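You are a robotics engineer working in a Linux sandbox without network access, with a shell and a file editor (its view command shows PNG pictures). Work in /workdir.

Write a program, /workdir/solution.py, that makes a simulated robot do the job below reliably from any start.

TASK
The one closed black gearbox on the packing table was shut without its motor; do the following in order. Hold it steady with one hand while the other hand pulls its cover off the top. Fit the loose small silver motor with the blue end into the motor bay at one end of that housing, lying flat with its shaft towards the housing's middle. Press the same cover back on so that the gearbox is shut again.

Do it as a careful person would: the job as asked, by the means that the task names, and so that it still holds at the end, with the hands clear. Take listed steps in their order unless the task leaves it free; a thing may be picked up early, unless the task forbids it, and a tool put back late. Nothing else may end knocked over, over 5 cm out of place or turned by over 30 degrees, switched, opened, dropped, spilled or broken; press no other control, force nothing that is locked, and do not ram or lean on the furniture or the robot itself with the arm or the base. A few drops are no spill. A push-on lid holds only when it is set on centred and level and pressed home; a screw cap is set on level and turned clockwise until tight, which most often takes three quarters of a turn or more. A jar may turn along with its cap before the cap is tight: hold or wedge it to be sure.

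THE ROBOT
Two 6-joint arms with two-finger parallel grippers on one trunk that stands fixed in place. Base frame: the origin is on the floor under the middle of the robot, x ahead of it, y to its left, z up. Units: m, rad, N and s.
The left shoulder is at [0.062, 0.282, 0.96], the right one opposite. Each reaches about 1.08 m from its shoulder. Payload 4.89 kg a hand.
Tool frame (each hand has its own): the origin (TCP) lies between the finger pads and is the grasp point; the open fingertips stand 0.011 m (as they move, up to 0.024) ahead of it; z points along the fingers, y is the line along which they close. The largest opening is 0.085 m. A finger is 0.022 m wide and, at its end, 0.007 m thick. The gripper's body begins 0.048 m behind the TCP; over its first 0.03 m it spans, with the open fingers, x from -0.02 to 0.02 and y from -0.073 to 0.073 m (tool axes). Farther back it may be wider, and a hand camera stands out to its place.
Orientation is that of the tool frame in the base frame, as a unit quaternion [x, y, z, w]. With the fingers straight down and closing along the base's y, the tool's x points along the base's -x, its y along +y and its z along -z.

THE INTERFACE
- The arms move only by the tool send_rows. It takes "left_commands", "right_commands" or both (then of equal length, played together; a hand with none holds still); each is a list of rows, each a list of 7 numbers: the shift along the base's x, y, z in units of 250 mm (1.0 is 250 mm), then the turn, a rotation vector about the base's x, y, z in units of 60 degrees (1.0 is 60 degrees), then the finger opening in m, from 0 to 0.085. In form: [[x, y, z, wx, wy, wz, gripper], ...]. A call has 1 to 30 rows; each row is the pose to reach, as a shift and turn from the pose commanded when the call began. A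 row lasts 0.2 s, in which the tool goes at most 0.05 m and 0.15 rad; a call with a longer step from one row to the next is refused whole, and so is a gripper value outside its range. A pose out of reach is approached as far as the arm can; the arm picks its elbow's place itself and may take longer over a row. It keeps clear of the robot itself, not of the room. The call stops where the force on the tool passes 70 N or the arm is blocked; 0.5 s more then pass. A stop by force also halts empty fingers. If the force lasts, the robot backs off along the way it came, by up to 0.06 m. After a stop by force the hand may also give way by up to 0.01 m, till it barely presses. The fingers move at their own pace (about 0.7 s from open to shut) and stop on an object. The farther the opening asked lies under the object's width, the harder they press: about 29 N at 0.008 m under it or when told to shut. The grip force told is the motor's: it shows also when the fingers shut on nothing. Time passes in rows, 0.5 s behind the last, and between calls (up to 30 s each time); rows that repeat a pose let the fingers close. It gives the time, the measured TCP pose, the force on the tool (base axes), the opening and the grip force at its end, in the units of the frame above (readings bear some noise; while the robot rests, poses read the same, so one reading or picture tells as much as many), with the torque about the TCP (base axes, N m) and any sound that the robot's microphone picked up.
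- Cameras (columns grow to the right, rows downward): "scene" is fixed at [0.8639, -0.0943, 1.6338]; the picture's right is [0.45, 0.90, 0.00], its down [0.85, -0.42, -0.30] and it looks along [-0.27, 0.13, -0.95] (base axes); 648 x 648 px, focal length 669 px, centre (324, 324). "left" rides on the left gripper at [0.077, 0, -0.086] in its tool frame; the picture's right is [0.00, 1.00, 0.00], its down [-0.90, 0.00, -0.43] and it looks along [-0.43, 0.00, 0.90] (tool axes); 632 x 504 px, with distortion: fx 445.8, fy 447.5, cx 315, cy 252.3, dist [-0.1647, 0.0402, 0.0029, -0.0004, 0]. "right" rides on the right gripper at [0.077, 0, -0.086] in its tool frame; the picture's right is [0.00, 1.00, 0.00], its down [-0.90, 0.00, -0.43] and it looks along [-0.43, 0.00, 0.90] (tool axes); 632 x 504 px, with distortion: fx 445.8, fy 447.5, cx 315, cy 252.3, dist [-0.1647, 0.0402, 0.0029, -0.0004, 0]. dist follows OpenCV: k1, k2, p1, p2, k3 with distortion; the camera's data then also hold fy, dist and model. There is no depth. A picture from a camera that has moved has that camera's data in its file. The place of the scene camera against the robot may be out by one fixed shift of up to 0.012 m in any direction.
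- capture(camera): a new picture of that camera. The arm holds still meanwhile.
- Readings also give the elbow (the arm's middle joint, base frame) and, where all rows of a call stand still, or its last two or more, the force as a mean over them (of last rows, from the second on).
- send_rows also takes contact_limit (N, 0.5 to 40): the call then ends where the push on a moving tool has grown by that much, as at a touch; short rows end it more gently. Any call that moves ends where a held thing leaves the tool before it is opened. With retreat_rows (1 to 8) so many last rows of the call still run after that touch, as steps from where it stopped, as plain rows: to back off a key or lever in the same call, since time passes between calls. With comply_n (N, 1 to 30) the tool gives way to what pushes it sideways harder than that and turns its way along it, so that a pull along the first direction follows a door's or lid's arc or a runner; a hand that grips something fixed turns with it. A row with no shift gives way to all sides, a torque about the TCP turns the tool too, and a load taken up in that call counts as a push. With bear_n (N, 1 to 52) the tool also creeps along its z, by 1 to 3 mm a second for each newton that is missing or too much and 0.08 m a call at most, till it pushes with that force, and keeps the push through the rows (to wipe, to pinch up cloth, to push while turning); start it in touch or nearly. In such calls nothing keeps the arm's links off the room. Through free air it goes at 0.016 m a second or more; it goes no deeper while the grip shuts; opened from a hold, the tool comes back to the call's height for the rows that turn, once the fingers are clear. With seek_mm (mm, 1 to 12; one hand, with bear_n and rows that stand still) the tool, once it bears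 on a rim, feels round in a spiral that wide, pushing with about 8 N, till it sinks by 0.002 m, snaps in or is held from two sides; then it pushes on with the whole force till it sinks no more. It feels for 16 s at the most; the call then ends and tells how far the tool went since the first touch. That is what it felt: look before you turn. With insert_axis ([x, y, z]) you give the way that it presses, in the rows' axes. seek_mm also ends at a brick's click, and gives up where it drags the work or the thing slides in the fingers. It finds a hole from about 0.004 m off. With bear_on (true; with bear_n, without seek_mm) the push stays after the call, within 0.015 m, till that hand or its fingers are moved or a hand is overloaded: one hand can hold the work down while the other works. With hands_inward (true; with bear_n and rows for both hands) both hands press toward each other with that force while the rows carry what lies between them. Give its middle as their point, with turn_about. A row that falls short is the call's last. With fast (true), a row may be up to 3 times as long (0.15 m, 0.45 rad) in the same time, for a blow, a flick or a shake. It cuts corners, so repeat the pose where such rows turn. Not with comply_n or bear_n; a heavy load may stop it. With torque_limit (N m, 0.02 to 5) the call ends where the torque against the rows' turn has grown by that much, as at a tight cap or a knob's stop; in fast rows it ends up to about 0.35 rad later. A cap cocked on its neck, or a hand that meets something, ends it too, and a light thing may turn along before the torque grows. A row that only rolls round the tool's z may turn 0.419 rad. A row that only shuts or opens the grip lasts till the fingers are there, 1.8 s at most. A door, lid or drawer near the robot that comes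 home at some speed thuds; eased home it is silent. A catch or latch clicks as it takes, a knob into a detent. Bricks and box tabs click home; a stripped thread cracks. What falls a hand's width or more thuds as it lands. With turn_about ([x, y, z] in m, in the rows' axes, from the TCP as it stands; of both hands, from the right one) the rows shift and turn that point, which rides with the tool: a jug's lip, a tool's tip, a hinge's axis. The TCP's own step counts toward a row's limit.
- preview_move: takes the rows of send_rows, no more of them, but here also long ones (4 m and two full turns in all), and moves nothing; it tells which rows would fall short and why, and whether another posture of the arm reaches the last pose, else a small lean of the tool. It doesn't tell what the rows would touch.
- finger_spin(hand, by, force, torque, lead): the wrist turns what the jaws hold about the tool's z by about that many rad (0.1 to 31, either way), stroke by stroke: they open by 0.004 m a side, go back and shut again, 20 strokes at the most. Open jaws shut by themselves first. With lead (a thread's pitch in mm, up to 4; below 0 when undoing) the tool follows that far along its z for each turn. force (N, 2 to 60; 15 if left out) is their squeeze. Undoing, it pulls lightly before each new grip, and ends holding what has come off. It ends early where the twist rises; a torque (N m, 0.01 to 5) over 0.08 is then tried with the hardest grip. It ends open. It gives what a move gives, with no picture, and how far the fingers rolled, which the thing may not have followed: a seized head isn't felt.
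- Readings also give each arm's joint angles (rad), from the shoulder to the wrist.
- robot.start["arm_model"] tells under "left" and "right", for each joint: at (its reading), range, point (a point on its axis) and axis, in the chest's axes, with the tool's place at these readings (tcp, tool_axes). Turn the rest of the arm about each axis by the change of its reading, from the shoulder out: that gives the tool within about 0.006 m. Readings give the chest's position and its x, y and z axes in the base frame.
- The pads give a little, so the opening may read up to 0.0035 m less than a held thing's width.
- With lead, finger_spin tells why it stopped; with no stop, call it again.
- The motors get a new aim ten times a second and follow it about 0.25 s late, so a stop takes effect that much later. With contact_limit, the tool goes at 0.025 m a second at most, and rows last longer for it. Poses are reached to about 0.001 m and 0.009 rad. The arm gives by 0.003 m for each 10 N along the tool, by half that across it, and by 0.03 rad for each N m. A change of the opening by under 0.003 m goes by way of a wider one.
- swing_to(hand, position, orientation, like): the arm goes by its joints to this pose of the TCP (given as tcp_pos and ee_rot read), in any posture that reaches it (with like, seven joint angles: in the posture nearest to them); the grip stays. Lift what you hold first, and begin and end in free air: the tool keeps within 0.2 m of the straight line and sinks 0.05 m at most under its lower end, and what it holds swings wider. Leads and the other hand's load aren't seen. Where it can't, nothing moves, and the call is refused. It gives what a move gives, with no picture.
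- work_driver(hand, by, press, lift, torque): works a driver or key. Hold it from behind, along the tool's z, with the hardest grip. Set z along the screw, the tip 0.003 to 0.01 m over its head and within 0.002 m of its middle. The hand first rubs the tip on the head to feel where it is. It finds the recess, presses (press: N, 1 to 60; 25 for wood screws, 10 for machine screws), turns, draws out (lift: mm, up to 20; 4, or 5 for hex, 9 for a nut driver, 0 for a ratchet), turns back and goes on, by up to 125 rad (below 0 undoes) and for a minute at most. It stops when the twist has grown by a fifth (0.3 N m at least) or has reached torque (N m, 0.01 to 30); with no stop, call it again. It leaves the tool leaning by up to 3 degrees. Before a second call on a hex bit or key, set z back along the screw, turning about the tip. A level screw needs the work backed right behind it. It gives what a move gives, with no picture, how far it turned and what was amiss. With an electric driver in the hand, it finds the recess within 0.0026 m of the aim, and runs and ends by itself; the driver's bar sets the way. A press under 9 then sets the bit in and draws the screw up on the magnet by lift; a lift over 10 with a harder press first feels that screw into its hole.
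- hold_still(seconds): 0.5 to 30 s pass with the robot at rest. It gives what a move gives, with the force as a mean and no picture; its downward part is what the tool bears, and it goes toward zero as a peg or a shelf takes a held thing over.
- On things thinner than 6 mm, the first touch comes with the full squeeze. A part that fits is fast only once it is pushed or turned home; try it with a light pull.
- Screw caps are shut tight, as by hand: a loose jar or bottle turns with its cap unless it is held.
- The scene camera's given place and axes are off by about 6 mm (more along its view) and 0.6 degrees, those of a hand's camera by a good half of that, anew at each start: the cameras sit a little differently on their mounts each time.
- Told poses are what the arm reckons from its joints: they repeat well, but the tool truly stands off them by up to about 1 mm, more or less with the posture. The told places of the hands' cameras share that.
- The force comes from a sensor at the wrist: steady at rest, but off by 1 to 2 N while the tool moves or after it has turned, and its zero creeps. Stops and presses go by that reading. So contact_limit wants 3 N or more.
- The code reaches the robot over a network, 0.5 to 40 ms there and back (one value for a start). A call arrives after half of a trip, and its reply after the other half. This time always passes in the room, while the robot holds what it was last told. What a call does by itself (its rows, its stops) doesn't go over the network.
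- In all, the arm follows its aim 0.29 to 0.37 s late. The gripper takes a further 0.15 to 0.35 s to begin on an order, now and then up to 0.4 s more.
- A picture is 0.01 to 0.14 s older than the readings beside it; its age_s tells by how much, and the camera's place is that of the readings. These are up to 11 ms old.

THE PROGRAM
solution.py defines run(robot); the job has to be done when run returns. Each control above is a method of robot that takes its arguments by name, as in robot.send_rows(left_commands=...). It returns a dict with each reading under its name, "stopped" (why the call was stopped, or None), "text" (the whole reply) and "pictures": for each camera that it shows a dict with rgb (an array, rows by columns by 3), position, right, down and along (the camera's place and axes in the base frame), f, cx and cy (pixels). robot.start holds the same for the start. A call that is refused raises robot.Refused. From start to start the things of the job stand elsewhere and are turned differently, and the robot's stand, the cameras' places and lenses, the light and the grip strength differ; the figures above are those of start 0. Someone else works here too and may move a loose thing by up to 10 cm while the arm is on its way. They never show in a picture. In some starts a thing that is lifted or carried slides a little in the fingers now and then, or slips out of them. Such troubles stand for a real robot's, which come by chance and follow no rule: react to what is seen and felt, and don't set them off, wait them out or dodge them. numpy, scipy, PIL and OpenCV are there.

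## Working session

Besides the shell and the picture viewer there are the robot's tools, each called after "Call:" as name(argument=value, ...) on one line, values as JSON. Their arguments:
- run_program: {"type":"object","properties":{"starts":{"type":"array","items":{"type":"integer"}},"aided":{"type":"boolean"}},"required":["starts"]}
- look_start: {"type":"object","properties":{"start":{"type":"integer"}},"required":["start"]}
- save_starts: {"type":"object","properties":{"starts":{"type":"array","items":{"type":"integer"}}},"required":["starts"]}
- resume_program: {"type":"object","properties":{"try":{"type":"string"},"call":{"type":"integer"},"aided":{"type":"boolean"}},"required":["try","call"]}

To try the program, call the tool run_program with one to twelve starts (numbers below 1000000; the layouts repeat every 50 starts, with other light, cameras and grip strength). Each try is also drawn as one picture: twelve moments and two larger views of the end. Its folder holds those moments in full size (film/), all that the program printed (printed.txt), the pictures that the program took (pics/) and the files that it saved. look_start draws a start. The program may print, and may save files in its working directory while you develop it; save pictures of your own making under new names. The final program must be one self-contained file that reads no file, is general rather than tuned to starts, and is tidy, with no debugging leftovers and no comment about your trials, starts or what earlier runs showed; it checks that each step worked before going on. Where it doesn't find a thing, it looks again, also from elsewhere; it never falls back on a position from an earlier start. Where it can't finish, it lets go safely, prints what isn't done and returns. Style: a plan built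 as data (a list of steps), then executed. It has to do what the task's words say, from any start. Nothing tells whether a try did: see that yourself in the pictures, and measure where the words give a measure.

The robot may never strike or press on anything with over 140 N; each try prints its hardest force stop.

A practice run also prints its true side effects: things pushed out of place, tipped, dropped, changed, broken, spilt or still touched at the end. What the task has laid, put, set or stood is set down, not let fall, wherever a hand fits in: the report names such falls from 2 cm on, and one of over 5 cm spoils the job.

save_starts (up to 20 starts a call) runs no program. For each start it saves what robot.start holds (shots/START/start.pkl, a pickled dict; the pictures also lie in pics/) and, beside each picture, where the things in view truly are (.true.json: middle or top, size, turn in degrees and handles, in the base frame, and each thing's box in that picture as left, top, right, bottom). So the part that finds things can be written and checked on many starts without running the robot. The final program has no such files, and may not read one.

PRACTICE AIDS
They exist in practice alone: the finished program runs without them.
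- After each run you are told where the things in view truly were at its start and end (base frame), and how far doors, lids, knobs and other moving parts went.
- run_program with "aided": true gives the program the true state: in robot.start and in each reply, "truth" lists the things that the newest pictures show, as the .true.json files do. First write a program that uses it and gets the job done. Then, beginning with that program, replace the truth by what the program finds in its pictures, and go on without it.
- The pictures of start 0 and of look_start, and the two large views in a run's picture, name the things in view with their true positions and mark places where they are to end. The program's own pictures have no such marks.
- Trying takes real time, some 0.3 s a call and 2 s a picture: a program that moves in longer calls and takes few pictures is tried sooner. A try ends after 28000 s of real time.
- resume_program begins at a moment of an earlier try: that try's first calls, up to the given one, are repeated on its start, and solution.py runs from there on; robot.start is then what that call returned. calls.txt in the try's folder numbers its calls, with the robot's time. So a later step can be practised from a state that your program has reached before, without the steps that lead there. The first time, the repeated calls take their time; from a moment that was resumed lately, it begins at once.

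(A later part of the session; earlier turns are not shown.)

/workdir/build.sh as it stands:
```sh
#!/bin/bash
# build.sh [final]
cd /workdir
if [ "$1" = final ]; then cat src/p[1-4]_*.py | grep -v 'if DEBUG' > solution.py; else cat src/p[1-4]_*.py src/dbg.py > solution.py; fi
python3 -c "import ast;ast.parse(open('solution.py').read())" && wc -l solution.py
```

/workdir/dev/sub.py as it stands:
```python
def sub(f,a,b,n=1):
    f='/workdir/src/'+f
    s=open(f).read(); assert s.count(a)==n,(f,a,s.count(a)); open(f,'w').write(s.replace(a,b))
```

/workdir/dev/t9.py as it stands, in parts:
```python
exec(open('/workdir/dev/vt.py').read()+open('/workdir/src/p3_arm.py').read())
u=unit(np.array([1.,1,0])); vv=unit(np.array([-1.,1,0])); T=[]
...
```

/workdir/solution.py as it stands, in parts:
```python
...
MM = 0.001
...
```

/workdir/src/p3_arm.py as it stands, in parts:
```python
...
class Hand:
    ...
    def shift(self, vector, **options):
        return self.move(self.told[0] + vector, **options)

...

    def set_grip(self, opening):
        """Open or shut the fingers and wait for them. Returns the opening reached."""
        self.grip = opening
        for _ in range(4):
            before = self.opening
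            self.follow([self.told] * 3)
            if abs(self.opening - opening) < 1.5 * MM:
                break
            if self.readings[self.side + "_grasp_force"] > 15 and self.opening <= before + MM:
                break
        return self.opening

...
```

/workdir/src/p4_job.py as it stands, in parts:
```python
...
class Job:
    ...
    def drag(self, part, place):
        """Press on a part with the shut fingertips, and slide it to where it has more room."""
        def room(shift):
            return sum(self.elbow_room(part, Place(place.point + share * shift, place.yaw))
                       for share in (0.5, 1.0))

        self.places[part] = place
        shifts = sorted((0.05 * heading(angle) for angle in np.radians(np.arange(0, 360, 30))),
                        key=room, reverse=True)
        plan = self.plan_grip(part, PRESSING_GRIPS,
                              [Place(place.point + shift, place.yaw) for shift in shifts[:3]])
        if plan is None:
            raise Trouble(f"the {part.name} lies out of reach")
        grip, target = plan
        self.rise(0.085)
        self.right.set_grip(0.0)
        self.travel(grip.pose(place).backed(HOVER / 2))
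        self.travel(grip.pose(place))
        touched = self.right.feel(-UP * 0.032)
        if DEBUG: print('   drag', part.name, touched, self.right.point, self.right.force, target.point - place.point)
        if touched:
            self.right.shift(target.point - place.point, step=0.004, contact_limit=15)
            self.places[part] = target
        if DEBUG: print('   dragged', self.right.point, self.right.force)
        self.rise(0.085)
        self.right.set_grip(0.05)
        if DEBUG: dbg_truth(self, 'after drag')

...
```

```bash
cd /workdir && sed -n 401,900p src/p4_job.py; cat src/dbg.py; cat dev/sum.sh
```

```text
def find_table(job):
    """See the table's corner with the left hand's camera, then take that hand aside."""
    for hand in (job.right, job.left):
        hand.go(np.append(hand.point[:2], 1.15))
    lookouts = [(0.52, 0.22, 1.15), (0.44, 0.28, 1.22), (0.58, 0.14, 1.2)]
    job.left.go(np.array(lookouts[job.mishaps % len(lookouts)]), aim(0.0))
    table = Table(job.left.look())
    job.left.go(table.corner.at(0.2, 0.15, 0.35))
    job.table = table


def gauge_table(job):
    """Find the right camera's true mount, and feel the table's height."""
    table, hand = job.table, job.right
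    yaw = table.corner.yaw + np.pi / 2
    spot = table.bare_spot(table.corner.at(0.13, -0.14 - 0.07 * (job.mishaps % 3)))
    hand.set_grip(0.085)
    job.travel(job.within_reach(Pose(spot + UP * 0.2, yaw, 0)))
    job.travel(Pose(spot + UP * 0.05, yaw, 0))
    shift, match = View(hand.picture()).camera_error(hand)
    if DEBUG: print('   camera', shift * 1000, match)
    if match < 0.6 or np.linalg.norm(shift) > 0.02:
        raise Trouble("the fingers are not seen clearly against the table")
    hand.camera_shift = shift

    hand.set_grip(0.0)
    hand.go(spot + UP * (tip_reach(0) + 0.018))
    touched = hand.feel(-UP * 0.03)
    height = hand.point[2] - tip_reach(0)
    hand.go(spot + UP * 0.08)
    if DEBUG: print('   height', height)
    if not touched or abs(height - spot[2]) > 0.007:
        raise Trouble("the table was not felt where it was seen")
    table.set_height(height)


def choose_site(job):
    """Sight the table's left edge from close by, at a place that both arms reach well."""
    table = job.table
    depth = np.clip(0.585 - table.corner.point @ heading(table.corner.yaw), 0.14, 0.24)
    edge = table.corner.shifted(depth)
    job.right.set_grip(0.085)
    job.travel(Pose(edge.at(0, -0.03, 0.08 + 0.02 * (job.mishaps % 3)), edge.yaw + np.pi / 2, 0))
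    view = job.right.look()
    (offset, twist), match, _ = view.fit(
        view.wood, [block((-70, 70), (0, 60), (0,))],
        lambda points, values: Place(edge.at(0, values[0]), edge.yaw + values[1]).carry(points),
        [0, 0], [0.02, 0.05], [40, 20, 8, 3, 3], lambda points: points[:, 1] < 0.1 * MM)
    if DEBUG: print('   edge', offset, np.degrees(edge.yaw + twist), match, edge.at(0, offset) @ heading(np.pi * .75))
    if match < 0.5:
        raise Trouble("the table's left edge is not seen clearly")
    edge = Place(edge.at(0, offset), edge.yaw + twist)
    table.corner = edge.shifted(-depth)
    job.site = Place(edge.at(0, -OVERHANG_START), edge.yaw + np.pi / 2)


def survey(job):
    """Map the table, and find the gearbox and the motor on it."""
    views = list(islice(job.overviews(), 3))
    for part in (GEARBOX, MOTOR):
        sightings = (job.spot(view, part, middle, 0.3) for view, middle in views)
        job.places[part] = next(filter(None, sightings), None) or job.search(part)
        if DEBUG: dbg_place(job, part, job.places[part])


def ready_vise(job):
    """Turn the left arm so that its hand lies level beside the table's edge."""
    point, axes = job.vise_pose(job.site, back=VISE_BACK, up=0.1)
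    entry, entry_axes = point + heading(job.table.corner.yaw) * 0.08, turn(UP * 0.5) @ axes
    angles = joint_angles("left", entry, entry_axes, flip=-1)
    if angles is None:
        raise Trouble("the left hand cannot reach the table's edge")
    job.left.swing(entry, entry_axes, angles)
    job.left.set_grip(0.045)
    job.left.go(point, axes)
    job.left.go(point - UP * 0.1)


def clear_site(job):
    """Move the motor if it lies where the gearbox or its cover has to go."""
    if job.motor_fitted:
        return
    along, across, _ = job.site.local((job.places.get(MOTOR) or job.look_for(MOTOR)).point)
    if along > -0.15 and -0.08 < across < 0.14:
        job.stage(MOTOR)


def bring_gearbox(job):
    if not job.clamped:
        job.relocate(GEARBOX, GEARBOX_GRIPS, [job.site], 0.007)


def hold_housing(job):
    """Shut the left hand on the housing's narrow end, under the seam."""
    if job.clamped:
        return
    place = job.measure(GEARBOX)
    job.left.go(*job.vise_pose(place, back=VISE_BACK))
    point, axes = job.vise_pose(place)
    blocked = job.left.move(point, axes, step=0.005, contact_limit=6)
    if not blocked:
        job.left.settle(point, axes)
    if blocked or abs(job.left.set_grip(0.0) - 0.02) > 2.5 * MM:
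        job.unclamp()
        raise Trouble("the left hand did not get hold of the housing")
    job.places[HOUSING] = job.places.pop(GEARBOX)


def pull_cover(job):
    """Pull the cover straight up off the held housing, and lay it down beside it."""
    hand, housing = job.right, job.places[HOUSING]
    hand.set_grip(PULLING_GRIP.opening)
    view = job.look_down_on(housing)
    if DEBUG: print('   open?', view.fit_wide_end(HOUSING, housing)[1], view.fit_wide_end(GEARBOX, housing)[1])
    if view.fit_wide_end(HOUSING, housing)[1] > max(0.8, view.fit_wide_end(GEARBOX, housing)[1]):
        return
    rim = housing.shifted(up=HOUSING.height)
    job.grasp(COVER, PULLING_GRIP, rim, 0.02)
    resting = job.left.force[2]
    hand.shift(UP * 0.02, step=0.002, rest=2, contact_limit=35)
    if DEBUG: print('   pull', job.left.force, hand.force, job.left.opening, hand.opening)
    job.check_hold()
    if job.left.opening < 0.015:
        job.unclamp()
        job.places.pop(GEARBOX)
        job.held = job.held._replace(part=GEARBOX)
        raise Trouble("the housing slipped out of the left hand")
    if job.left.force[2] - resting > 4:
        hand.move(PULLING_GRIP.pose(rim).point, step=0.004)
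        job.release()
        raise Trouble("the cover did not come off")
    job.carry(housing.shifted(-0.048, 0.065))
    job.set_down()
    job.look_for(COVER)


def clear_bay(job):
    """Drag the motor away if it has fallen on or against the housing and not into its bay."""
    housing = job.places[HOUSING]
    view = job.look_down_on(housing.shifted(-0.045))
    blue = view.blue_spot(housing.at(-0.04), 0.07, lambda points: job.near_housing(points, 0.028))
    if blue is not None:
        along, across, _ = housing.local(blue)
        if abs(along - SEAT[0] + 0.012) > 0.008 or abs(across) > 0.006:
            job.drag(MOTOR, Place(blue, housing.yaw))
            raise Trouble("the motor lay against the housing")


def insert_motor(job):
    """Lower the motor into the bay, slide it up to the bay's front wall, and let it sink in."""
    hand = job.right
    housing = job.measure(HOUSING)
    if hand.view.shows_blue(housing.shifted(*SEAT)):
        return
    entry = housing.shifted(SEAT[0] - 3.5 * MM)
    job.fetch(MOTOR, FITTING_GRIP, entry.shifted(up=0.015), 0.0195)
    job.carry(entry)
    above = FITTING_GRIP.pose(entry).moved(UP * (HOUSING.height + 3 * MM))
    hand.settle(above.point, above.axes)
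    hand.feel(-UP * 0.012)
    job.check_hold()
    if DEBUG: print('   rim', housing.local(hand.point)[2] - tip_reach(0), housing.local(hand.point), hand.opening)
    if housing.local(hand.point)[2] - tip_reach(0) > HOUSING.height + 2.5 * MM:
        raise Trouble("the motor does not go down into the bay")
    hand.shift(UP * 0.9 * MM, rest=2)
    ahead = heading(housing.yaw)
    resting = job.left.force @ ahead
    for _ in range(14):
        hand.shift(ahead * 0.8 * MM, rest=2)
        if DEBUG: print('   slide', (housing.local(hand.point) * 1000).round(1), round(job.left.force @ ahead - resting, 1))
        if job.left.force @ ahead - resting > 1.4:
            job.release(0.03)
            return
    raise Trouble("the bay's front wall was not felt")


def motor_lies_flat(job, housing):
    """Feel with the shut fingertips whether the motor's top is as low as it should be."""
    hand = job.right
    hand.set_grip(0.0)
    job.travel(Pose(housing.at(SEAT[0], 0, tip_reach(0) + 0.035), housing.yaw, 0))
    if not hand.shift(-UP * 0.011, step=0.005, contact_limit=5):
        hand.feel(-UP * 0.012)
    top = housing.local(hand.point)[2] - tip_reach(0)
    hand.go(hand.told[0] + UP * 0.025)
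    if DEBUG: print('   motor top', top)
    return abs(top - SEAT[2] - 0.0148) < 1.2 * MM


def seat_motor(job):
    """See and feel that the motor lies flat in the bay; else push it home, or take it out."""
    hand = job.right
    housing = job.measure(HOUSING)
    seat = housing.shifted(*SEAT)
    job.places.pop(MOTOR, None)
    if not hand.view.shows_blue(seat):
        raise Trouble("the motor's blue end is not seen in the bay")
    job.motor_fitted = motor_lies_flat(job, housing)
    if not job.motor_fitted:
        behind = housing.at(SEAT[0] - 0.038, 0, tip_reach(0) + HOUSING.height + 1.5 * MM)
        hand.go(behind + UP * 0.025)
        hand.settle(behind, aim(housing.yaw))
        hand.feel(heading(housing.yaw) * 0.016)
        hand.go(behind + UP * 0.025, step=0.01)
        job.motor_fitted = motor_lies_flat(job, housing)
    if not job.motor_fitted:
        job.grasp(MOTOR, LIFTING_OUT_GRIP, seat)
        job.carry(job.free_spots(MOTOR)[0])
        job.set_down(expect_room=False)
        raise Trouble("the motor did not lie flat in the bay")


def close_cover(job):
    """Set the cover on the housing, press it home, and try it with a light pull."""
    hand = job.right
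    housing = job.measure(HOUSING)
    rim = housing.shifted(up=HOUSING.height)
    job.fetch(COVER, CLOSING_GRIP, rim.shifted(up=0.015), 0.026)
    offset = CLOSING_GRIP.pose(Place(np.zeros(3), 0.0)).point
    for nudge in np.array([0.0, 1.2, -1.2, 2.4, -2.4]) * MM:
        job.carry(housing.shifted(-0.015))
        true_offset, tilt, match = hand.look().fit_held(COVER, hand, offset)
        if match < 0.7:
            raise Trouble("the cover is not seen clearly in the fingers")
        home = rim.shifted(nudge).carry(true_offset)
        hand.settle(home + UP * 0.009, aim(housing.yaw, tilt))
        resting = job.left.force[2]
        hand.move(home - UP * 0.007, step=0.002, rest=2, contact_limit=25)
        if DEBUG: print('   press', nudge * 1000, ((hand.point - home) * 1000).round(1), hand.force)
        hand.move(home + UP * 0.0035, step=0.003, rest=2)
        if DEBUG: print('   tug', job.left.force[2] - resting, hand.force)
        job.check_hold()
        if job.left.force[2] - resting > 2.2:
            hand.move(home)
            job.release()
            job.places.pop(COVER)
            return
    raise Trouble("the cover did not snap on")


def return_gearbox(job):
    job.unclamp()
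    job.relocate(GEARBOX, GEARBOX_GRIPS, [job.home], 0.01)


def withdraw(job):
    job.travel(job.right.pose.backed(0.08))


Step = namedtuple("Step", "name action again_from", defaults=[None])

PLAN = [
    Step("find the table", find_table),
    Step("gauge the table", gauge_table),
    Step("choose the work site", choose_site),
    Step("find the gearbox and the motor", survey),
    Step("ready the holding hand", ready_vise),
    Step("clear the work site", clear_site),
    Step("bring the gearbox to the holding hand", bring_gearbox, again_from=clear_site),
    Step("hold the housing", hold_housing, again_from=clear_site),
    Step("pull the cover off", pull_cover, again_from=clear_site),
    Step("clear the motor bay", clear_bay),
    Step("put the motor into its bay", insert_motor, again_from=clear_bay),
    Step("seat the motor", seat_motor, again_from=clear_bay),
    Step("press the cover back on", close_cover, again_from=pull_cover),
    Step("put the gearbox back", return_gearbox),
    Step("withdraw the hand", withdraw),
]


def run(robot):
    job = Job(robot)
    actions = [step.action for step in PLAN]
    failures = [0] * len(PLAN)
    index, upset = 0, False
    while index < len(PLAN) and max(failures) < ATTEMPTS:
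        step = PLAN[index]
        if DEBUG: print('==', step.name, job.right.readings['time'])
        try:
            if upset:
                job.recover()
            step.action(job)
            index, upset = index + 1, False
        except (Trouble, robot.Refused) as trouble:
            print(f"Could not {step.name}: {trouble}.")
            failures[index] += 1
            job.mishaps += 1
            index, upset = actions.index(step.again_from or step.action), True
    if index == len(PLAN):
        print("The motor is fitted and the gearbox is shut.")
        return
    try:
        job.let_go()
    except (Trouble, robot.Refused) as trouble:
        print(f"Could not let go cleanly: {trouble}.")
    print("Not done:", ", ".join(step.name for step in PLAN[np.argmax(failures):]) + ".")


DEBUG = True
np.set_printoptions(precision=4, suppress=True, linewidth=200)
COUNT = [0]
def dbg_reply(hand, reply):
    for l in reply['text'].split('\n'):
        if not l.startswith(('time', 'left_', 'right_', 'chest', 'left joints', 'right joints')): print('   >>', reply['time'], hand.side, l.replace('the force on the tool changed by as much as was asked; the commanded pose now lies on the row', 'CONTACT')[:45 if 'was asked' in l else 220], hand.point, hand.opening)
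def dbg_picture(hand, reply):
    import pickle
    COUNT[0] += 1
    pickle.dump({'pic': reply['pictures'][hand.side], 'shift': hand.camera_shift, 'side': hand.side, 'read': {k: v for k, v in hand.readings.items() if k not in ('pictures', 'arm_model')}}, open('p%02d.pkl' % COUNT[0], 'wb'))
    print('   picture', COUNT[0], hand.readings['time'])
def dbg_place(job, part, place):
    name = {'gearbox': 'closed gearbox', 'housing': 'closed gearbox', 'cover': 'gearbox cover', 'motor': 'toy motor'}[part.name]
    out = ''
    for t in job.right.readings.get('truth') or []:
        if t['name'] == name:
            true = Place(np.array(t['centre']), np.radians(t['yaw'])).shifted(-0.0043 if part is MOTOR else 0)
            out = 'err %s %.1f tilt %s z %.3f' % ((true.local(place.point)[:2] * 1000).round(1), np.degrees(wrap(place.yaw - true.yaw)), t['tilt'], t['centre'][2])
    print('   place', part.name, place.point, round(np.degrees(place.yaw), 1), out)

import builtins
LOG = open('log.txt', 'w')
def print(*a):
    builtins.print(*a, file=LOG, flush=True)
    if not str(a[0]).startswith(('  ', '==')): builtins.print(*a)

CHAOS = {}
RNG = [None]
def dbg_truth(job, tag):
    job.right.picture()
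    print('   TRUTH', tag, [(t['name'][-5:], t['centre'], t['yaw'], t['tilt'], t['foot_top_z']) for t in job.right.readings.get('truth') or [] if t['name'] in ('toy motor', 'gearbox cover', 'closed gearbox')])
def dbg_fault(job, target):
    name = job.held.part.name
    print('   carry', name)
    if RNG[0] is None: RNG[0] = np.random.default_rng(int(job.table.corner.point[0] * 1e9) % 100000)
    near = job.clamped and target.distance(job.places[HOUSING]) < 0.05
    key = name + ('_near' if near else '')
    if CHAOS.get(key, 0) <= 0 or RNG[0].random() < 0.2: return
    CHAOS[key] -= 1
    hand = job.right
    goal = job.held.grip.pose(target).moved(UP * CARRY_HEIGHT)
    poses = job.route(hand.pose, goal, hand.grip)
    poses += poses[-1:] * 3
    k = len(poses) - int(RNG[0].integers(4, 8)) if near else int(RNG[0].integers(0, len(poses) - 3))
    poses, k = poses[:30], max(0, min(k, 27))
    rows = [[*((p.point - hand.told[0]) / 0.25), *(turn_between(hand.told[1], p.axes) / (np.pi / 3)), 0.0 if i < k else 0.04] for i, p in enumerate(poses)]
    hand.readings.update(hand.robot.send_rows(right_commands=rows))
    hand.told = (hand.point, hand.axes)
    hand.shift(UP * 0.02); hand.set_grip(0.0)
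    dbg_truth(job, 'dropped %s row %d of %d' % (key, k, len(poses)))
    job.check_hold()
#!/bin/bash
# sum.sh run : short digest of each log
for d in /workdir/runs/$1_start*; do echo "## $(basename $d): $(grep -c picture $d/log.txt) pics; $(grep -h 'rim\|motor top' $d/log.txt | awk '{ if ($1=="rim") printf "rim %.4f ", $2; else printf "top %.4f ", $3}') $(grep -h 'press\b.*\[' $d/log.txt | awk '{printf "p%s ", $2}') $(grep -h tug $d/log.txt | awk '{printf "t%.1f ", $2}') $(grep -c 'grasp' $d/log.txt) grasps"; grep -h 'drag\|TRUTH\|^Could\|^Not\|^Look\|>>' $d/log.txt | grep -v 'CONTACT\|pop\|snap' | cut -c1-270; done
```

```bash
cd /workdir && ls runs | tail -20 && dev/sum.sh 024 | cut -c1-240
```

```text
020_start1
021_start0
021_start11
021_start15
021_start22
021_start24
021_start27
021_start29
021_start36
022_start115
022_start152
022_start203
022_start254
023_start105
023_start156
023_start207
023_start259
024_start105
024_start207
024_start259
## 024_start105: 103 pics; rim 0.0115 top 0.0172 top 0.0172 top 0.0173 top 0.0174 top 0.0175 top 0.0174    6 grasps
   TRUTH dropped cover row 2 of 6 [('arbox', [0.611, 0.23, 0.766], 135.0, 0, [0.76, 0.771]), ('motor', [0.916, 0.006, 0.768], -70.0, 0, [0.76, 0.775]), ('cover', [0.596, 0.177, 0.765], 147.0, 0, [0.76, 0.77])]
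Could not pull the cover off: the cover slipped out of the fingers.
   TRUTH dropped motor row 9 of 20 [('arbox', [0.611, 0.23, 0.766], 135.0, 0, [0.76, 0.771]), ('motor', [0.826, 0.054, 0.768], -7.0, 0, [0.76, 0.775]), ('cover', [0.596, 0.177, 0.765], 147.0, 0, [0.76, 0.77])]
Could not put the motor into its bay: the motor slipped out of the fingers.
   TRUTH dropped cover_near row 5 of 9 [('arbox', [0.611, 0.23, 0.766], 135.0, 0, [0.76, 0.771]), ('motor', [0.638, 0.203, 0.77], 135.0, 0, [0.762, 0.777]), ('cover', [0.599, 0.19, 0.765], 132.0, 180, [0.76, 0.77])]
Could not press the cover back on: the cover slipped out of the fingers.
   drag cover False [0.6008 0.1872 0.7895] [0.1 0.  0.1] [ 0.   -0.05  0.  ]
   dragged [0.6008 0.1872 0.7895] [0.1 0.  0.1]
   TRUTH after drag [('arbox', [0.611, 0.23, 0.766], 135.0, 0, [0.76, 0.771]), ('motor', [0.638, 0.203, 0.77], 135.0, 0, [0.762, 0.777]), ('cover', [0.599, 0.19, 0.765], 132.0, 180, [0.76, 0.77])]
Could not press the cover back on: the cover could not be gripped where it lay.
Could not press the cover back on: the cover is not seen at one place twice.
Could not press the cover back on: the cover is not seen at one place twice.
Could not press the cover back on: the cover is not seen at one place twice.
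Could not press the cover back on: the cover is not seen at one place twice.
Not done: press the cover back on, put the gearbox back, withdraw the hand.
## 024_start207: 52 pics; rim 0.0113 top 0.0171 top 0.0173  p0.0  t4.5  11 grasps
   TRUTH dropped motor row 3 of 10 [('arbox', [0.791, -0.013, 0.765], 45.0, 0, [0.76, 0.771]), ('motor', [0.707, 0.176, 0.768], 152.0, 0, [0.76, 0.775]), ('cover', [0.791, -0.013, 0.776], 45.0, 0, [0.771, 0.781])]
Could not clear the work site: the motor slipped out of the fingers.
   TRUTH dropped gearbox row 10 of 19 [('arbox', [0.619, 0.175, 0.765], 118.0, 0, [0.76, 0.771]), ('motor', [0.707, 0.176, 0.768], 152.0, 0, [0.76, 0.775]), ('cover', [0.619, 0.175, 0.776], 118.0, 0, [0.771, 0.781])]
Could not bring the gearbox to the holding hand: the gearbox slipped out of the fingers.
   TRUTH dropped cover row 2 of 6 [('arbox', [0.578, 0.266, 0.766], 136.0, 0, [0.76, 0.771]), ('motor', [0.707, 0.176, 0.768], 152.0, 0, [0.76, 0.775]), ('cover', [0.565, 0.189, 0.765], 136.0, 0, [0.76, 0.77])]
Could not pull the cover off: the cover slipped out of the fingers.
   TRUTH dropped motor_near row 1 of 7 [('arbox', [0.578, 0.266, 0.766], 136.0, 0, [0.76, 0.771]), ('motor', [0.652, 0.208, 0.768], 144.0, 0, [0.76, 0.775]), ('cover', [0.565, 0.189, 0.765], 136.0, 0, [0.76, 0.77])]
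Could not put the motor into its bay: the motor slipped out of the fingers.
   TRUTH dropped motor_near row 0 of 5 [('arbox', [0.578, 0.266, 0.766], 136.0, 0, [0.76, 0.771]), ('motor', [0.636, 0.218, 0.768], 141.0, 0, [0.76, 0.775]), ('cover', [0.565, 0.189, 0.765], 136.0, 0, [0.76, 0.77])]
Could not put the motor into its bay: the motor slipped out of the fingers.
   drag motor True [0.6432 0.2124 0.7994] [-0.3  1.1  0.2] [ 0.0433 -0.025   0.    ]
   dragged [0.6864 0.1873 0.7989] [-0.2 -0.5 -0.6]
   TRUTH after drag [('arbox', [0.578, 0.266, 0.766], 136.0, 0, [0.76, 0.771]), ('motor', [0.644, 0.213, 0.768], 141.0, 0, [0.76, 0.775]), ('cover', [0.565, 0.189, 0.765], 136.0, 0, [0.76, 0.77])]
Could not clear the motor bay: the motor lay against the housing.
   TRUTH dropped cover_near row 0 of 6 [('arbox', [0.578, 0.266, 0.766], 136.0, 0, [0.76, 0.771]), ('motor', [0.606, 0.24, 0.77], 136.0, 0, [0.762, 0.777]), ('cover', [0.573, 0.207, 0.765], 133.0, 0, [0.76, 0.77])]
Could not press the cover back on: the cover slipped out of the fingers.
## 024_start259: 33 pics;    4 grasps
   TRUTH dropped gearbox row 3 of 17 [('arbox', [0.677, 0.069, 0.765], 73.0, 0, [0.76, 0.771]), ('motor', [0.673, 0.143, 0.768], 45.0, 0, [0.76, 0.775]), ('cover', [0.677, 0.069, 0.776], 73.0, 0, [0.771, 0.781])]
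Could not bring the gearbox to the holding hand: the gearbox slipped out of the fingers.
   TRUTH dropped cover row 2 of 6 [('arbox', [0.571, 0.257, 0.766], 134.0, 0, [0.76, 0.771]), ('motor', [0.673, 0.143, 0.768], 45.0, 0, [0.76, 0.775]), ('cover', [0.556, 0.177, 0.765], 134.0, 0, [0.76, 0.77])]
Could not pull the cover off: the cover slipped out of the fingers.
   TRUTH dropped motor_near row 10 of 17 [('arbox', [0.571, 0.257, 0.766], 134.0, 0, [0.76, 0.771]), ('motor', [0.621, 0.204, 0.768], 108.0, 0, [0.76, 0.775]), ('cover', [0.556, 0.177, 0.765], 134.0, 0, [0.76, 0.77])]
Could not put the motor into its bay: the motor slipped out of the fingers.
   drag motor True [0.6238 0.1919 0.7992] [ 0.6 -0.2  0.3] [ 0.0433 -0.025   0.    ]
   dragged [0.6674 0.1663 0.7991] [-0.1  0.3 -0.1]
   TRUTH after drag [('arbox', [0.571, 0.257, 0.766], 134.0, 0, [0.76, 0.771]), ('motor', [0.622, 0.203, 0.768], 108.0, 0, [0.76, 0.775]), ('cover', [0.556, 0.177, 0.765], 134.0, 0, [0.76, 0.77])]
Could not clear the motor bay: the motor lay against the housing.
   drag motor True [0.6239 0.1915 0.799 ] [-0.1 -0.1  0.5] [ 0.0433 -0.025   0.    ]
   dragged [0.667  0.1662 0.7983] [-0.1 -0.4  0. ]
   TRUTH after drag [('arbox', [0.571, 0.257, 0.766], 134.0, 0, [0.76, 0.771]), ('motor', [0.622, 0.203, 0.768], 108.0, 0, [0.76, 0.775]), ('cover', [0.556, 0.177, 0.765], 134.0, 0, [0.76, 0.77])]
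Could not clear the motor bay: the motor lay against the housing.
   drag motor True [0.6239 0.191  0.7992] [-0.1  0.   1.1] [ 0.0433 -0.025   0.    ]
   dragged [0.6674 0.1662 0.7985] [-0.4 -0.3  0. ]
   TRUTH after drag [('arbox', [0.571, 0.257, 0.766], 135.0, 0, [0.76, 0.771]), ('motor', [0.623, 0.203, 0.768], 108.0, 0, [0.76, 0.775]), ('cover', [0.556, 0.177, 0.765], 134.0, 0, [0.76, 0.77])]
Could not clear the motor bay: the motor lay against the housing.
   drag motor True [0.6234 0.1915 0.7991] [-0.6  0.3  0.5] [ 0.0433 -0.025   0.    ]
   dragged [0.6671 0.167  0.7988] [-0.1 -0.1 -0.2]
   TRUTH after drag [('arbox', [0.571, 0.257, 0.766], 135.0, 0, [0.76, 0.771]), ('motor', [0.623, 0.202, 0.768], 108.0, 0, [0.76, 0.775]), ('cover', [0.556, 0.177, 0.765], 134.0, 0, [0.76, 0.77])]
Could not clear the motor bay: the motor lay against the housing.
   drag motor True [0.6239 0.1917 0.799 ] [0.2 0.  0.5] [ 0.0433 -0.025   0.    ]
   dragged [0.6669 0.1666 0.7992] [-0.5  0.3  0.4]
   TRUTH after drag [('arbox', [0.571, 0.257, 0.766], 135.0, 0, [0.76, 0.771]), ('motor', [0.624, 0.201, 0.768], 108.0, 0, [0.76, 0.775]), ('cover', [0.556, 0.177, 0.765], 134.0, 0, [0.76, 0.77])]
Could not clear the motor bay: the motor lay against the housing.
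   drag motor True [0.623  0.1913 0.7992] [0.6 0.5 0.3] [ 0.0433 -0.025   0.    ]
   dragged [0.6671 0.1662 0.7988] [ 0.1 -0.1  0. ]
   TRUTH after drag [('arbox', [0.571, 0.257, 0.766], 135.0, 0, [0.76, 0.771]), ('motor', [0.626, 0.201, 0.768], 109.0, 0, [0.76, 0.775]), ('cover', [0.556, 0.177, 0.765], 134.0, 0, [0.76, 0.77])]
Could not clear the motor bay: the motor lay against the housing.
Not done: clear the motor bay, put the motor into its bay, seat the motor, press the cover back on, put the gearbox back, withdraw the hand.
```

```bash
cd /workdir && cp -r src bak/src_024 && cat dev/sub.py && python3 - <<'EOF'
import sys; sys.path.insert(0,'dev')
from sub import sub
sub('src/p3_arm.py','''    def set_grip(self, opening):''','''    def wipe(self, vector):
        """Move along the vector while the fingertips press lightly on what they touch."""
        self.shift(np.zeros(3), rest=4, bear_n=5)
        self.shift(vector, step=0.004, bear_n=5)
        self.told = (self.point, self.axes)

    def set_grip(self, opening):''')
sub('src/p4_job.py','''            self.right.shift(target.point - place.point, step=0.004, contact_limit=15)
''','''            self.right.wipe(target.point - place.point)
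''')
sub('src/p4_job.py','''np.array([0.0, 1.2, -1.2, 2.4, -2.4]) * MM''','''np.array([0.5, 1.7, -0.7, 2.9, -1.9]) * MM''')
EOF
./build.sh && echo "CHAOS = dict(motor_near=3, cover_near=1)" >> solution.py
```

```text
def sub(f,a,b,n=1):
    f='/workdir/src/'+f
    s=open(f).read(); assert s.count(a)==n,(f,a,s.count(a)); open(f,'w').write(s.replace(a,b))
1417 solution.pyTraceback (most recent call last):
  File "<stdin>", line 3, in <module>
  File "/workdir/dev/sub.py", line 3, in sub
    s=open(f).read(); assert s.count(a)==n,(f,a,s.count(a)); open(f,'w').write(s.replace(a,b))
      ~~~~^^^
FileNotFoundError: [Errno 2] No such file or directory: '/workdir/src/src/p3_arm.py'
```

Call:
run_program(starts=[259,207,112], aided=true)

```text
start 259: the program ran to its end; ended at 279 s after 174 calls; force stops 0; side effects: housing shut was pushed out of place; picture: runs/025_start259/film.png
truly, at the start (base frame, m): closed gearbox middle [0.723, -0.016, 0.765], turned 45.0 degrees; toy motor middle [0.673, 0.143, 0.768], turned 45.0 degrees; motor bay top [0.696, -0.044, 0.762], turned 45.0 degrees; top left spares cabinet drawer middle [0.896, 0.183, 1.008], slid to 0.0 (shut 0.0, open 0.125); second left spares cabinet drawer middle [0.896, 0.183, 0.935], slid to 0.0 (shut 0.0, open 0.125); gearbox cover middle [0.723, -0.016, 0.776], turned 45.0 degrees; third left spares cabinet drawer middle [0.896, 0.183, 0.862], slid to 0.0 (shut 0.0, open 0.125); bottom left spares cabinet drawer middle [0.896, 0.183, 0.789], slid to 0.0 (shut 0.0, open 0.125); top second spares cabinet drawer middle [0.965, 0.114, 1.008], slid to 0.0 (shut 0.0, open 0.125); second second spares cabinet drawer middle [0.965, 0.114, 0.935], slid to 0.0 (shut 0.0, open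 0.125)
truly, at the end (base frame, m): closed gearbox middle [0.571, 0.257, 0.765], turned 134.0 degrees; toy motor middle [0.627, 0.203, 0.768], turned 111.0 degrees; motor bay top [0.598, 0.229, 0.762], turned 134.0 degrees; gearbox cover middle [0.558, 0.176, 0.765], turned 134.0 degrees; third left spares cabinet drawer middle [0.896, 0.183, 0.862], slid to 0.0 (shut 0.0, open 0.125); bottom left spares cabinet drawer middle [0.896, 0.183, 0.789], slid to 0.0 (shut 0.0, open 0.125); second left spares cabinet drawer middle [0.896, 0.183, 0.935], slid to 0.0 (shut 0.0, open 0.125); top left spares cabinet drawer middle [0.896, 0.183, 1.008], slid to 0.0 (shut 0.0, open 0.125); third second spares cabinet drawer middle [0.965, 0.114, 0.862], slid to 0.0 (shut 0.0, open 0.125); bottom second spares cabinet drawer middle [0.965, 0.114, 0.789], slid to 0.0 (shut 0.0, open 0.125); second second spares cabinet drawer middle [0.965, 0.114, 0.935], slid to 0.0 (shut 0.0, open 0.125); top second spares cabinet drawer middle [0.965, 0.114, 1.008], slid to 0.0 (shut 0.0, open 0.125); toothed rack middle [1.005, 0.016, 0.775], turned -29.0 degrees; third third spares cabinet drawer middle [1.033, 0.046, 0.862], slid to 0.0 (shut 0.0, open 0.125); bottom third spares cabinet drawer middle [1.033, 0.046, 0.789], slid to 0.0 (shut 0.0, open 0.125); second third spares cabinet drawer middle [1.033, 0.046, 0.935], slid to 0.0 (shut 0.0, open 0.125)
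truly, parts that move: top left spares cabinet drawer slides from 0 (shut) to 125 (open) mm: 0 at the start, 0 to 0 on the way, 0 at the end; second left spares cabinet drawer slides from 0 (shut) to 125 (open) mm: 0 at the start, 0 to 0 on the way, 0 at the end; third left spares cabinet drawer slides from 0 (shut) to 125 (open) mm: 0 at the start, 0 to 0 on the way, 0 at the end; bottom left spares cabinet drawer slides from 0 (shut) to 125 (open) mm: 0 at the start, 0 to 0 on the way, 0 at the end; top second spares cabinet drawer slides from 0 (shut) to 125 (open) mm: 0 at the start, 0 to 0 on the way, 0 at the end; second second spares cabinet drawer slides from 0 (shut) to 125 (open) mm: 0 at the start, 0 to 0 on the way, 0 at the end; third second spares cabinet drawer slides from 0 (shut) to 125 (open) mm: 0 at the start, 0 to 0 on the way, 0 at the end; bottom second spares cabinet drawer slides from 0 (shut) to 125 (open) mm: 0 at the start, 0 to 0 on the way, 0 at the end
Could not put the motor into its bay: the motor slipped out of the fingers.
Could not clear the motor bay: the motor lay against the housing.
Could not clear the motor bay: the motor lay against the housing.
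Could not clear the motor bay: the motor lay against the housing.
Could not clear the motor bay: the motor lay against the housing.
Could not clear the motor bay: the motor lay against the housing.
Could not clear the motor bay: the motor lay against the housing.
Not done: clear the motor bay, put the motor into its bay, seat the motor, press the cover back on, put the gearbox back, withdraw the hand.

start 207: the program ran to its end; ended at 347 s after 212 calls; force stops 0; side effects: housing shut was pushed out of place; picture: runs/025_start207/film.png
truly, at the start (base frame, m): closed gearbox middle [0.791, -0.013, 0.765], turned 45.0 degrees; toy motor middle [0.707, 0.225, 0.768], turned 175.0 degrees; motor bay top [0.763, -0.04, 0.762], turned 45.0 degrees; top left spares cabinet drawer middle [0.932, 0.218, 1.008], slid to 0.0 (shut 0.0, open 0.125); second left spares cabinet drawer middle [0.932, 0.218, 0.935], slid to 0.0 (shut 0.0, open 0.125); third left spares cabinet drawer middle [0.932, 0.218, 0.862], slid to 0.0 (shut 0.0, open 0.125); bottom left spares cabinet drawer middle [0.932, 0.218, 0.789], slid to 0.0 (shut 0.0, open 0.125); top second spares cabinet drawer middle [1.0, 0.149, 1.008], slid to 0.0 (shut 0.0, open 0.125); second second spares cabinet drawer middle [1.0, 0.149, 0.935], slid to 0.0 (shut 0.0, open 0.125); gearbox cover middle [0.791, -0.013, 0.776], turned 45.0 degrees; third second spares cabinet drawer middle [1.0, 0.149, 0.862], slid to 0.0 (shut 0.0, open 0.125); bottom second spares cabinet drawer middle [1.0, 0.149, 0.789], slid to 0.0 (shut 0.0, open 0.125)
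truly, at the end (base frame, m): closed gearbox middle [0.58, 0.264, 0.765], turned 136.0 degrees; toy motor middle [0.632, 0.218, 0.768], turned 137.0 degrees; motor bay top [0.608, 0.237, 0.762], turned 136.0 degrees; gearbox cover middle [0.569, 0.184, 0.765], turned 136.0 degrees; third left spares cabinet drawer middle [0.932, 0.218, 0.862], slid to 0.0 (shut 0.0, open 0.125); bottom left spares cabinet drawer middle [0.932, 0.218, 0.789], slid to 0.0 (shut 0.0, open 0.125); second left spares cabinet drawer middle [0.932, 0.218, 0.935], slid to 0.0 (shut 0.0, open 0.125); top left spares cabinet drawer middle [0.932, 0.218, 1.008], slid to 0.0 (shut 0.0, open 0.125); third second spares cabinet drawer middle [1.0, 0.149, 0.862], slid to 0.0 (shut 0.0, open 0.125); bottom second spares cabinet drawer middle [1.0, 0.149, 0.789], slid to 0.0 (shut 0.0, open 0.125); second second spares cabinet drawer middle [1.0, 0.149, 0.935], slid to 0.0 (shut 0.0, open 0.125); top second spares cabinet drawer middle [1.0, 0.149, 1.008], slid to 0.0 (shut 0.0, open 0.125); third third spares cabinet drawer middle [1.069, 0.081, 0.862], slid to 0.0 (shut 0.0, open 0.125); bottom third spares cabinet drawer middle [1.069, 0.081, 0.789], slid to 0.0 (shut 0.0, open 0.125)
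truly, parts that move: top left spares cabinet drawer slides from 0 (shut) to 125 (open) mm: 0 at the start, 0 to 0 on the way, 0 at the end; second left spares cabinet drawer slides from 0 (shut) to 125 (open) mm: 0 at the start, 0 to 0 on the way, 0 at the end; third left spares cabinet drawer slides from 0 (shut) to 125 (open) mm: 0 at the start, 0 to 0 on the way, 0 at the end; bottom left spares cabinet drawer slides from 0 (shut) to 125 (open) mm: 0 at the start, 0 to 0 on the way, 0 at the end; top second spares cabinet drawer slides from 0 (shut) to 125 (open) mm: 0 at the start, 0 to 0 on the way, 0 at the end; second second spares cabinet drawer slides from 0 (shut) to 125 (open) mm: 0 at the start, 0 to 0 on the way, 0 at the end; third second spares cabinet drawer slides from 0 (shut) to 125 (open) mm: 0 at the start, 0 to 0 on the way, 0 at the end; bottom second spares cabinet drawer slides from 0 (shut) to 125 (open) mm: 0 at the start, 0 to 0 on the way, 0 at the end
Could not put the motor into its bay: the motor slipped out of the fingers.
Could not put the motor into its bay: the motor slipped out of the fingers.
Could not clear the motor bay: the motor lay against the housing.
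Could not clear the motor bay: the motor lay against the housing.
Could not clear the motor bay: the motor lay against the housing.
Could not clear the motor bay: the motor lay against the housing.
Could not clear the motor bay: the motor lay against the housing.
Could not clear the motor bay: the motor lay against the housing.
Not done: clear the motor bay, put the motor into its bay, seat the motor, press the cover back on, put the gearbox back, withdraw the hand.

start 112: the program ran to its end; ended at 568 s after 342 calls; force stops 0; side effects: housing shut/cap tipped; housing shut was pushed out of place; picture: runs/025_start112/film.png
truly, at the start (base frame, m): closed gearbox middle [0.779, -0.069, 0.765], turned 45.0 degrees; toy motor middle [0.925, 0.014, 0.768], turned -106.0 degrees; motor bay top [0.752, -0.096, 0.762], turned 45.0 degrees; gearbox cover middle [0.779, -0.069, 0.776], turned 45.0 degrees; top left spares cabinet drawer middle [0.931, 0.218, 1.008], slid to 0.0 (shut 0.0, open 0.125); second left spares cabinet drawer middle [0.931, 0.218, 0.935], slid to 0.0 (shut 0.0, open 0.125)
truly, at the end (base frame, m): closed gearbox middle [0.576, 0.263, 0.765], turned 135.0 degrees; toy motor middle [0.602, 0.237, 0.77], turned 135.0 degrees; motor bay top [0.603, 0.236, 0.762], turned 135.0 degrees; gearbox cover middle [0.562, 0.217, 0.765], turned 138.0 degrees; third left spares cabinet drawer middle [0.931, 0.218, 0.862], slid to 0.0 (shut 0.0, open 0.125); bottom left spares cabinet drawer middle [0.931, 0.218, 0.789], slid to 0.0 (shut 0.0, open 0.125); second left spares cabinet drawer middle [0.931, 0.218, 0.935], slid to 0.0 (shut 0.0, open 0.125); top left spares cabinet drawer middle [0.931, 0.218, 1.008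], slid to 0.0 (shut 0.0, open 0.125); third second spares cabinet drawer middle [1.0, 0.15, 0.862], slid to 0.0 (shut 0.0, open 0.125); bottom second spares cabinet drawer middle [1.0, 0.15, 0.789], slid to 0.0 (shut 0.0, open 0.125); second second spares cabinet drawer middle [1.0, 0.15, 0.935], slid to 0.0 (shut 0.0, open 0.125)
truly, parts that move: top left spares cabinet drawer slides from 0 (shut) to 125 (open) mm: 0 at the start, 0 to 0 on the way, 0 at the end; second left spares cabinet drawer slides from 0 (shut) to 125 (open) mm: 0 at the start, 0 to 0 on the way, 0 at the end; third left spares cabinet drawer slides from 0 (shut) to 125 (open) mm: 0 at the start, 0 to 0 on the way, 0 at the end; bottom left spares cabinet drawer slides from 0 (shut) to 125 (open) mm: 0 at the start, 0 to 0 on the way, 0 at the end; second second spares cabinet drawer slides from 0 (shut) to 125 (open) mm: 0 at the start, 0 to 0 on the way, 0 at the end; top second spares cabinet drawer slides from 0 (shut) to 125 (open) mm: 0 at the start, 0 to 0 on the way, 0 at the end; third second spares cabinet drawer slides from 0 (shut) to 125 (open) mm: 0 at the start, 0 to 0 on the way, 0 at the end; bottom second spares cabinet drawer slides from 0 (shut) to 125 (open) mm: 0 at the start, 0 to 0 on the way, 0 at the end
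Could not put the motor into its bay: the motor slipped out of the fingers.
Could not put the motor into its bay: the motor did not lie flat on the table.
Could not press the cover back on: the cover slipped out of the fingers.
Could not press the cover back on: the cover could not be gripped where it lay.
Could not press the cover back on: the cover could not be gripped where it lay.
Could not press the cover back on: the cover could not be gripped where it lay.
Could not press the cover back on: the cover could not be gripped where it lay.
Could not press the cover back on: the cover could not be gripped where it lay.
Not done: press the cover back on, put the gearbox back, withdraw the hand.
```

```bash
cd /workdir && python3 - <<'EOF'
import sys; sys.path.insert(0,'dev')
from sub import sub
sub('p3_arm.py','''    def set_grip(self, opening):''','''    def wipe(self, vector):
        """Move along the vector while the fingertips press lightly on what they touch."""
        self.shift(np.zeros(3), rest=4, bear_n=5)
        self.shift(vector, step=0.004, bear_n=5)
        self.told = (self.point, self.axes)

    def set_grip(self, opening):''')
sub('p4_job.py','''            self.right.shift(target.point - place.point, step=0.004, contact_limit=15)
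''','''            self.right.wipe(target.point - place.point)
''')
sub('p4_job.py','''np.array([0.0, 1.2, -1.2, 2.4, -2.4]) * MM''','''np.array([0.5, 1.7, -0.7, 2.9, -1.9]) * MM''')
EOF
./build.sh && echo "CHAOS = dict(motor_near=3)" >> solution.py; grep -c wipe solution.py; dev/sum.sh 025 | grep -A14 start112 | cut -c1-250
```

```text
1423 solution.py
2
## 025_start112: 74 pics; top 0.0194 top 0.0173 top 0.0171 top 0.0171 top 0.0173 top 0.0173 top 0.0170    5 grasps
   TRUTH dropped motor_near row 4 of 8 [('arbox', [0.576, 0.263, 0.766], 135.0, 0, [0.76, 0.771]), ('motor', [0.608, 0.23, 0.771], 136.0, 8, [0.761, 0.781]), ('cover', [0.564, 0.183, 0.765], 135.0, 0, [0.76, 0.77])]
Could not put the motor into its bay: the motor slipped out of the fingers.
   drag motor True [0.6223 0.2215 0.8033] [-0.6 -0.1  0.3] [ 0.0433 -0.025   0.    ]
   dragged [0.6653 0.1968 0.8041] [-0.5  0.4 -0.3]
   TRUTH after drag [('arbox', [0.576, 0.263, 0.766], 135.0, 0, [0.76, 0.771]), ('motor', [0.607, 0.232, 0.771], 135.0, 7, [0.761, 0.78]), ('cover', [0.564, 0.183, 0.765], 135.0, 0, [0.76, 0.77])]
Could not put the motor into its bay: the motor did not lie flat on the table.
   TRUTH dropped cover_near row 2 of 6 [('arbox', [0.576, 0.263, 0.766], 135.0, 0, [0.76, 0.771]), ('motor', [0.602, 0.237, 0.77], 135.0, 0, [0.762, 0.777]), ('cover', [0.563, 0.22, 0.765], 133.0, 180, [0.76, 0.77])]
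Could not press the cover back on: the cover slipped out of the fingers.
   drag cover False [0.5657 0.2202 0.7899] [0.2 0.1 0.2] [ 0.   -0.05  0.  ]
   dragged [0.5657 0.2202 0.7899] [0.2 0.1 0.2]
   TRUTH after drag [('arbox', [0.576, 0.263, 0.765], 135.0, 0, [0.76, 0.771]), ('motor', [0.602, 0.237, 0.77], 135.0, 0, [0.762, 0.777]), ('cover', [0.563, 0.22, 0.765], 133.0, 180, [0.76, 0.77])]
Could not press the cover back on: the cover could not be gripped where it lay.
   drag cover False [0.5661 0.2203 0.7899] [-0.2 -0.2  0.1] [ 0.   -0.05  0.  ]
   dragged [0.5661 0.2203 0.7899] [-0.2 -0.2  0.1]
```

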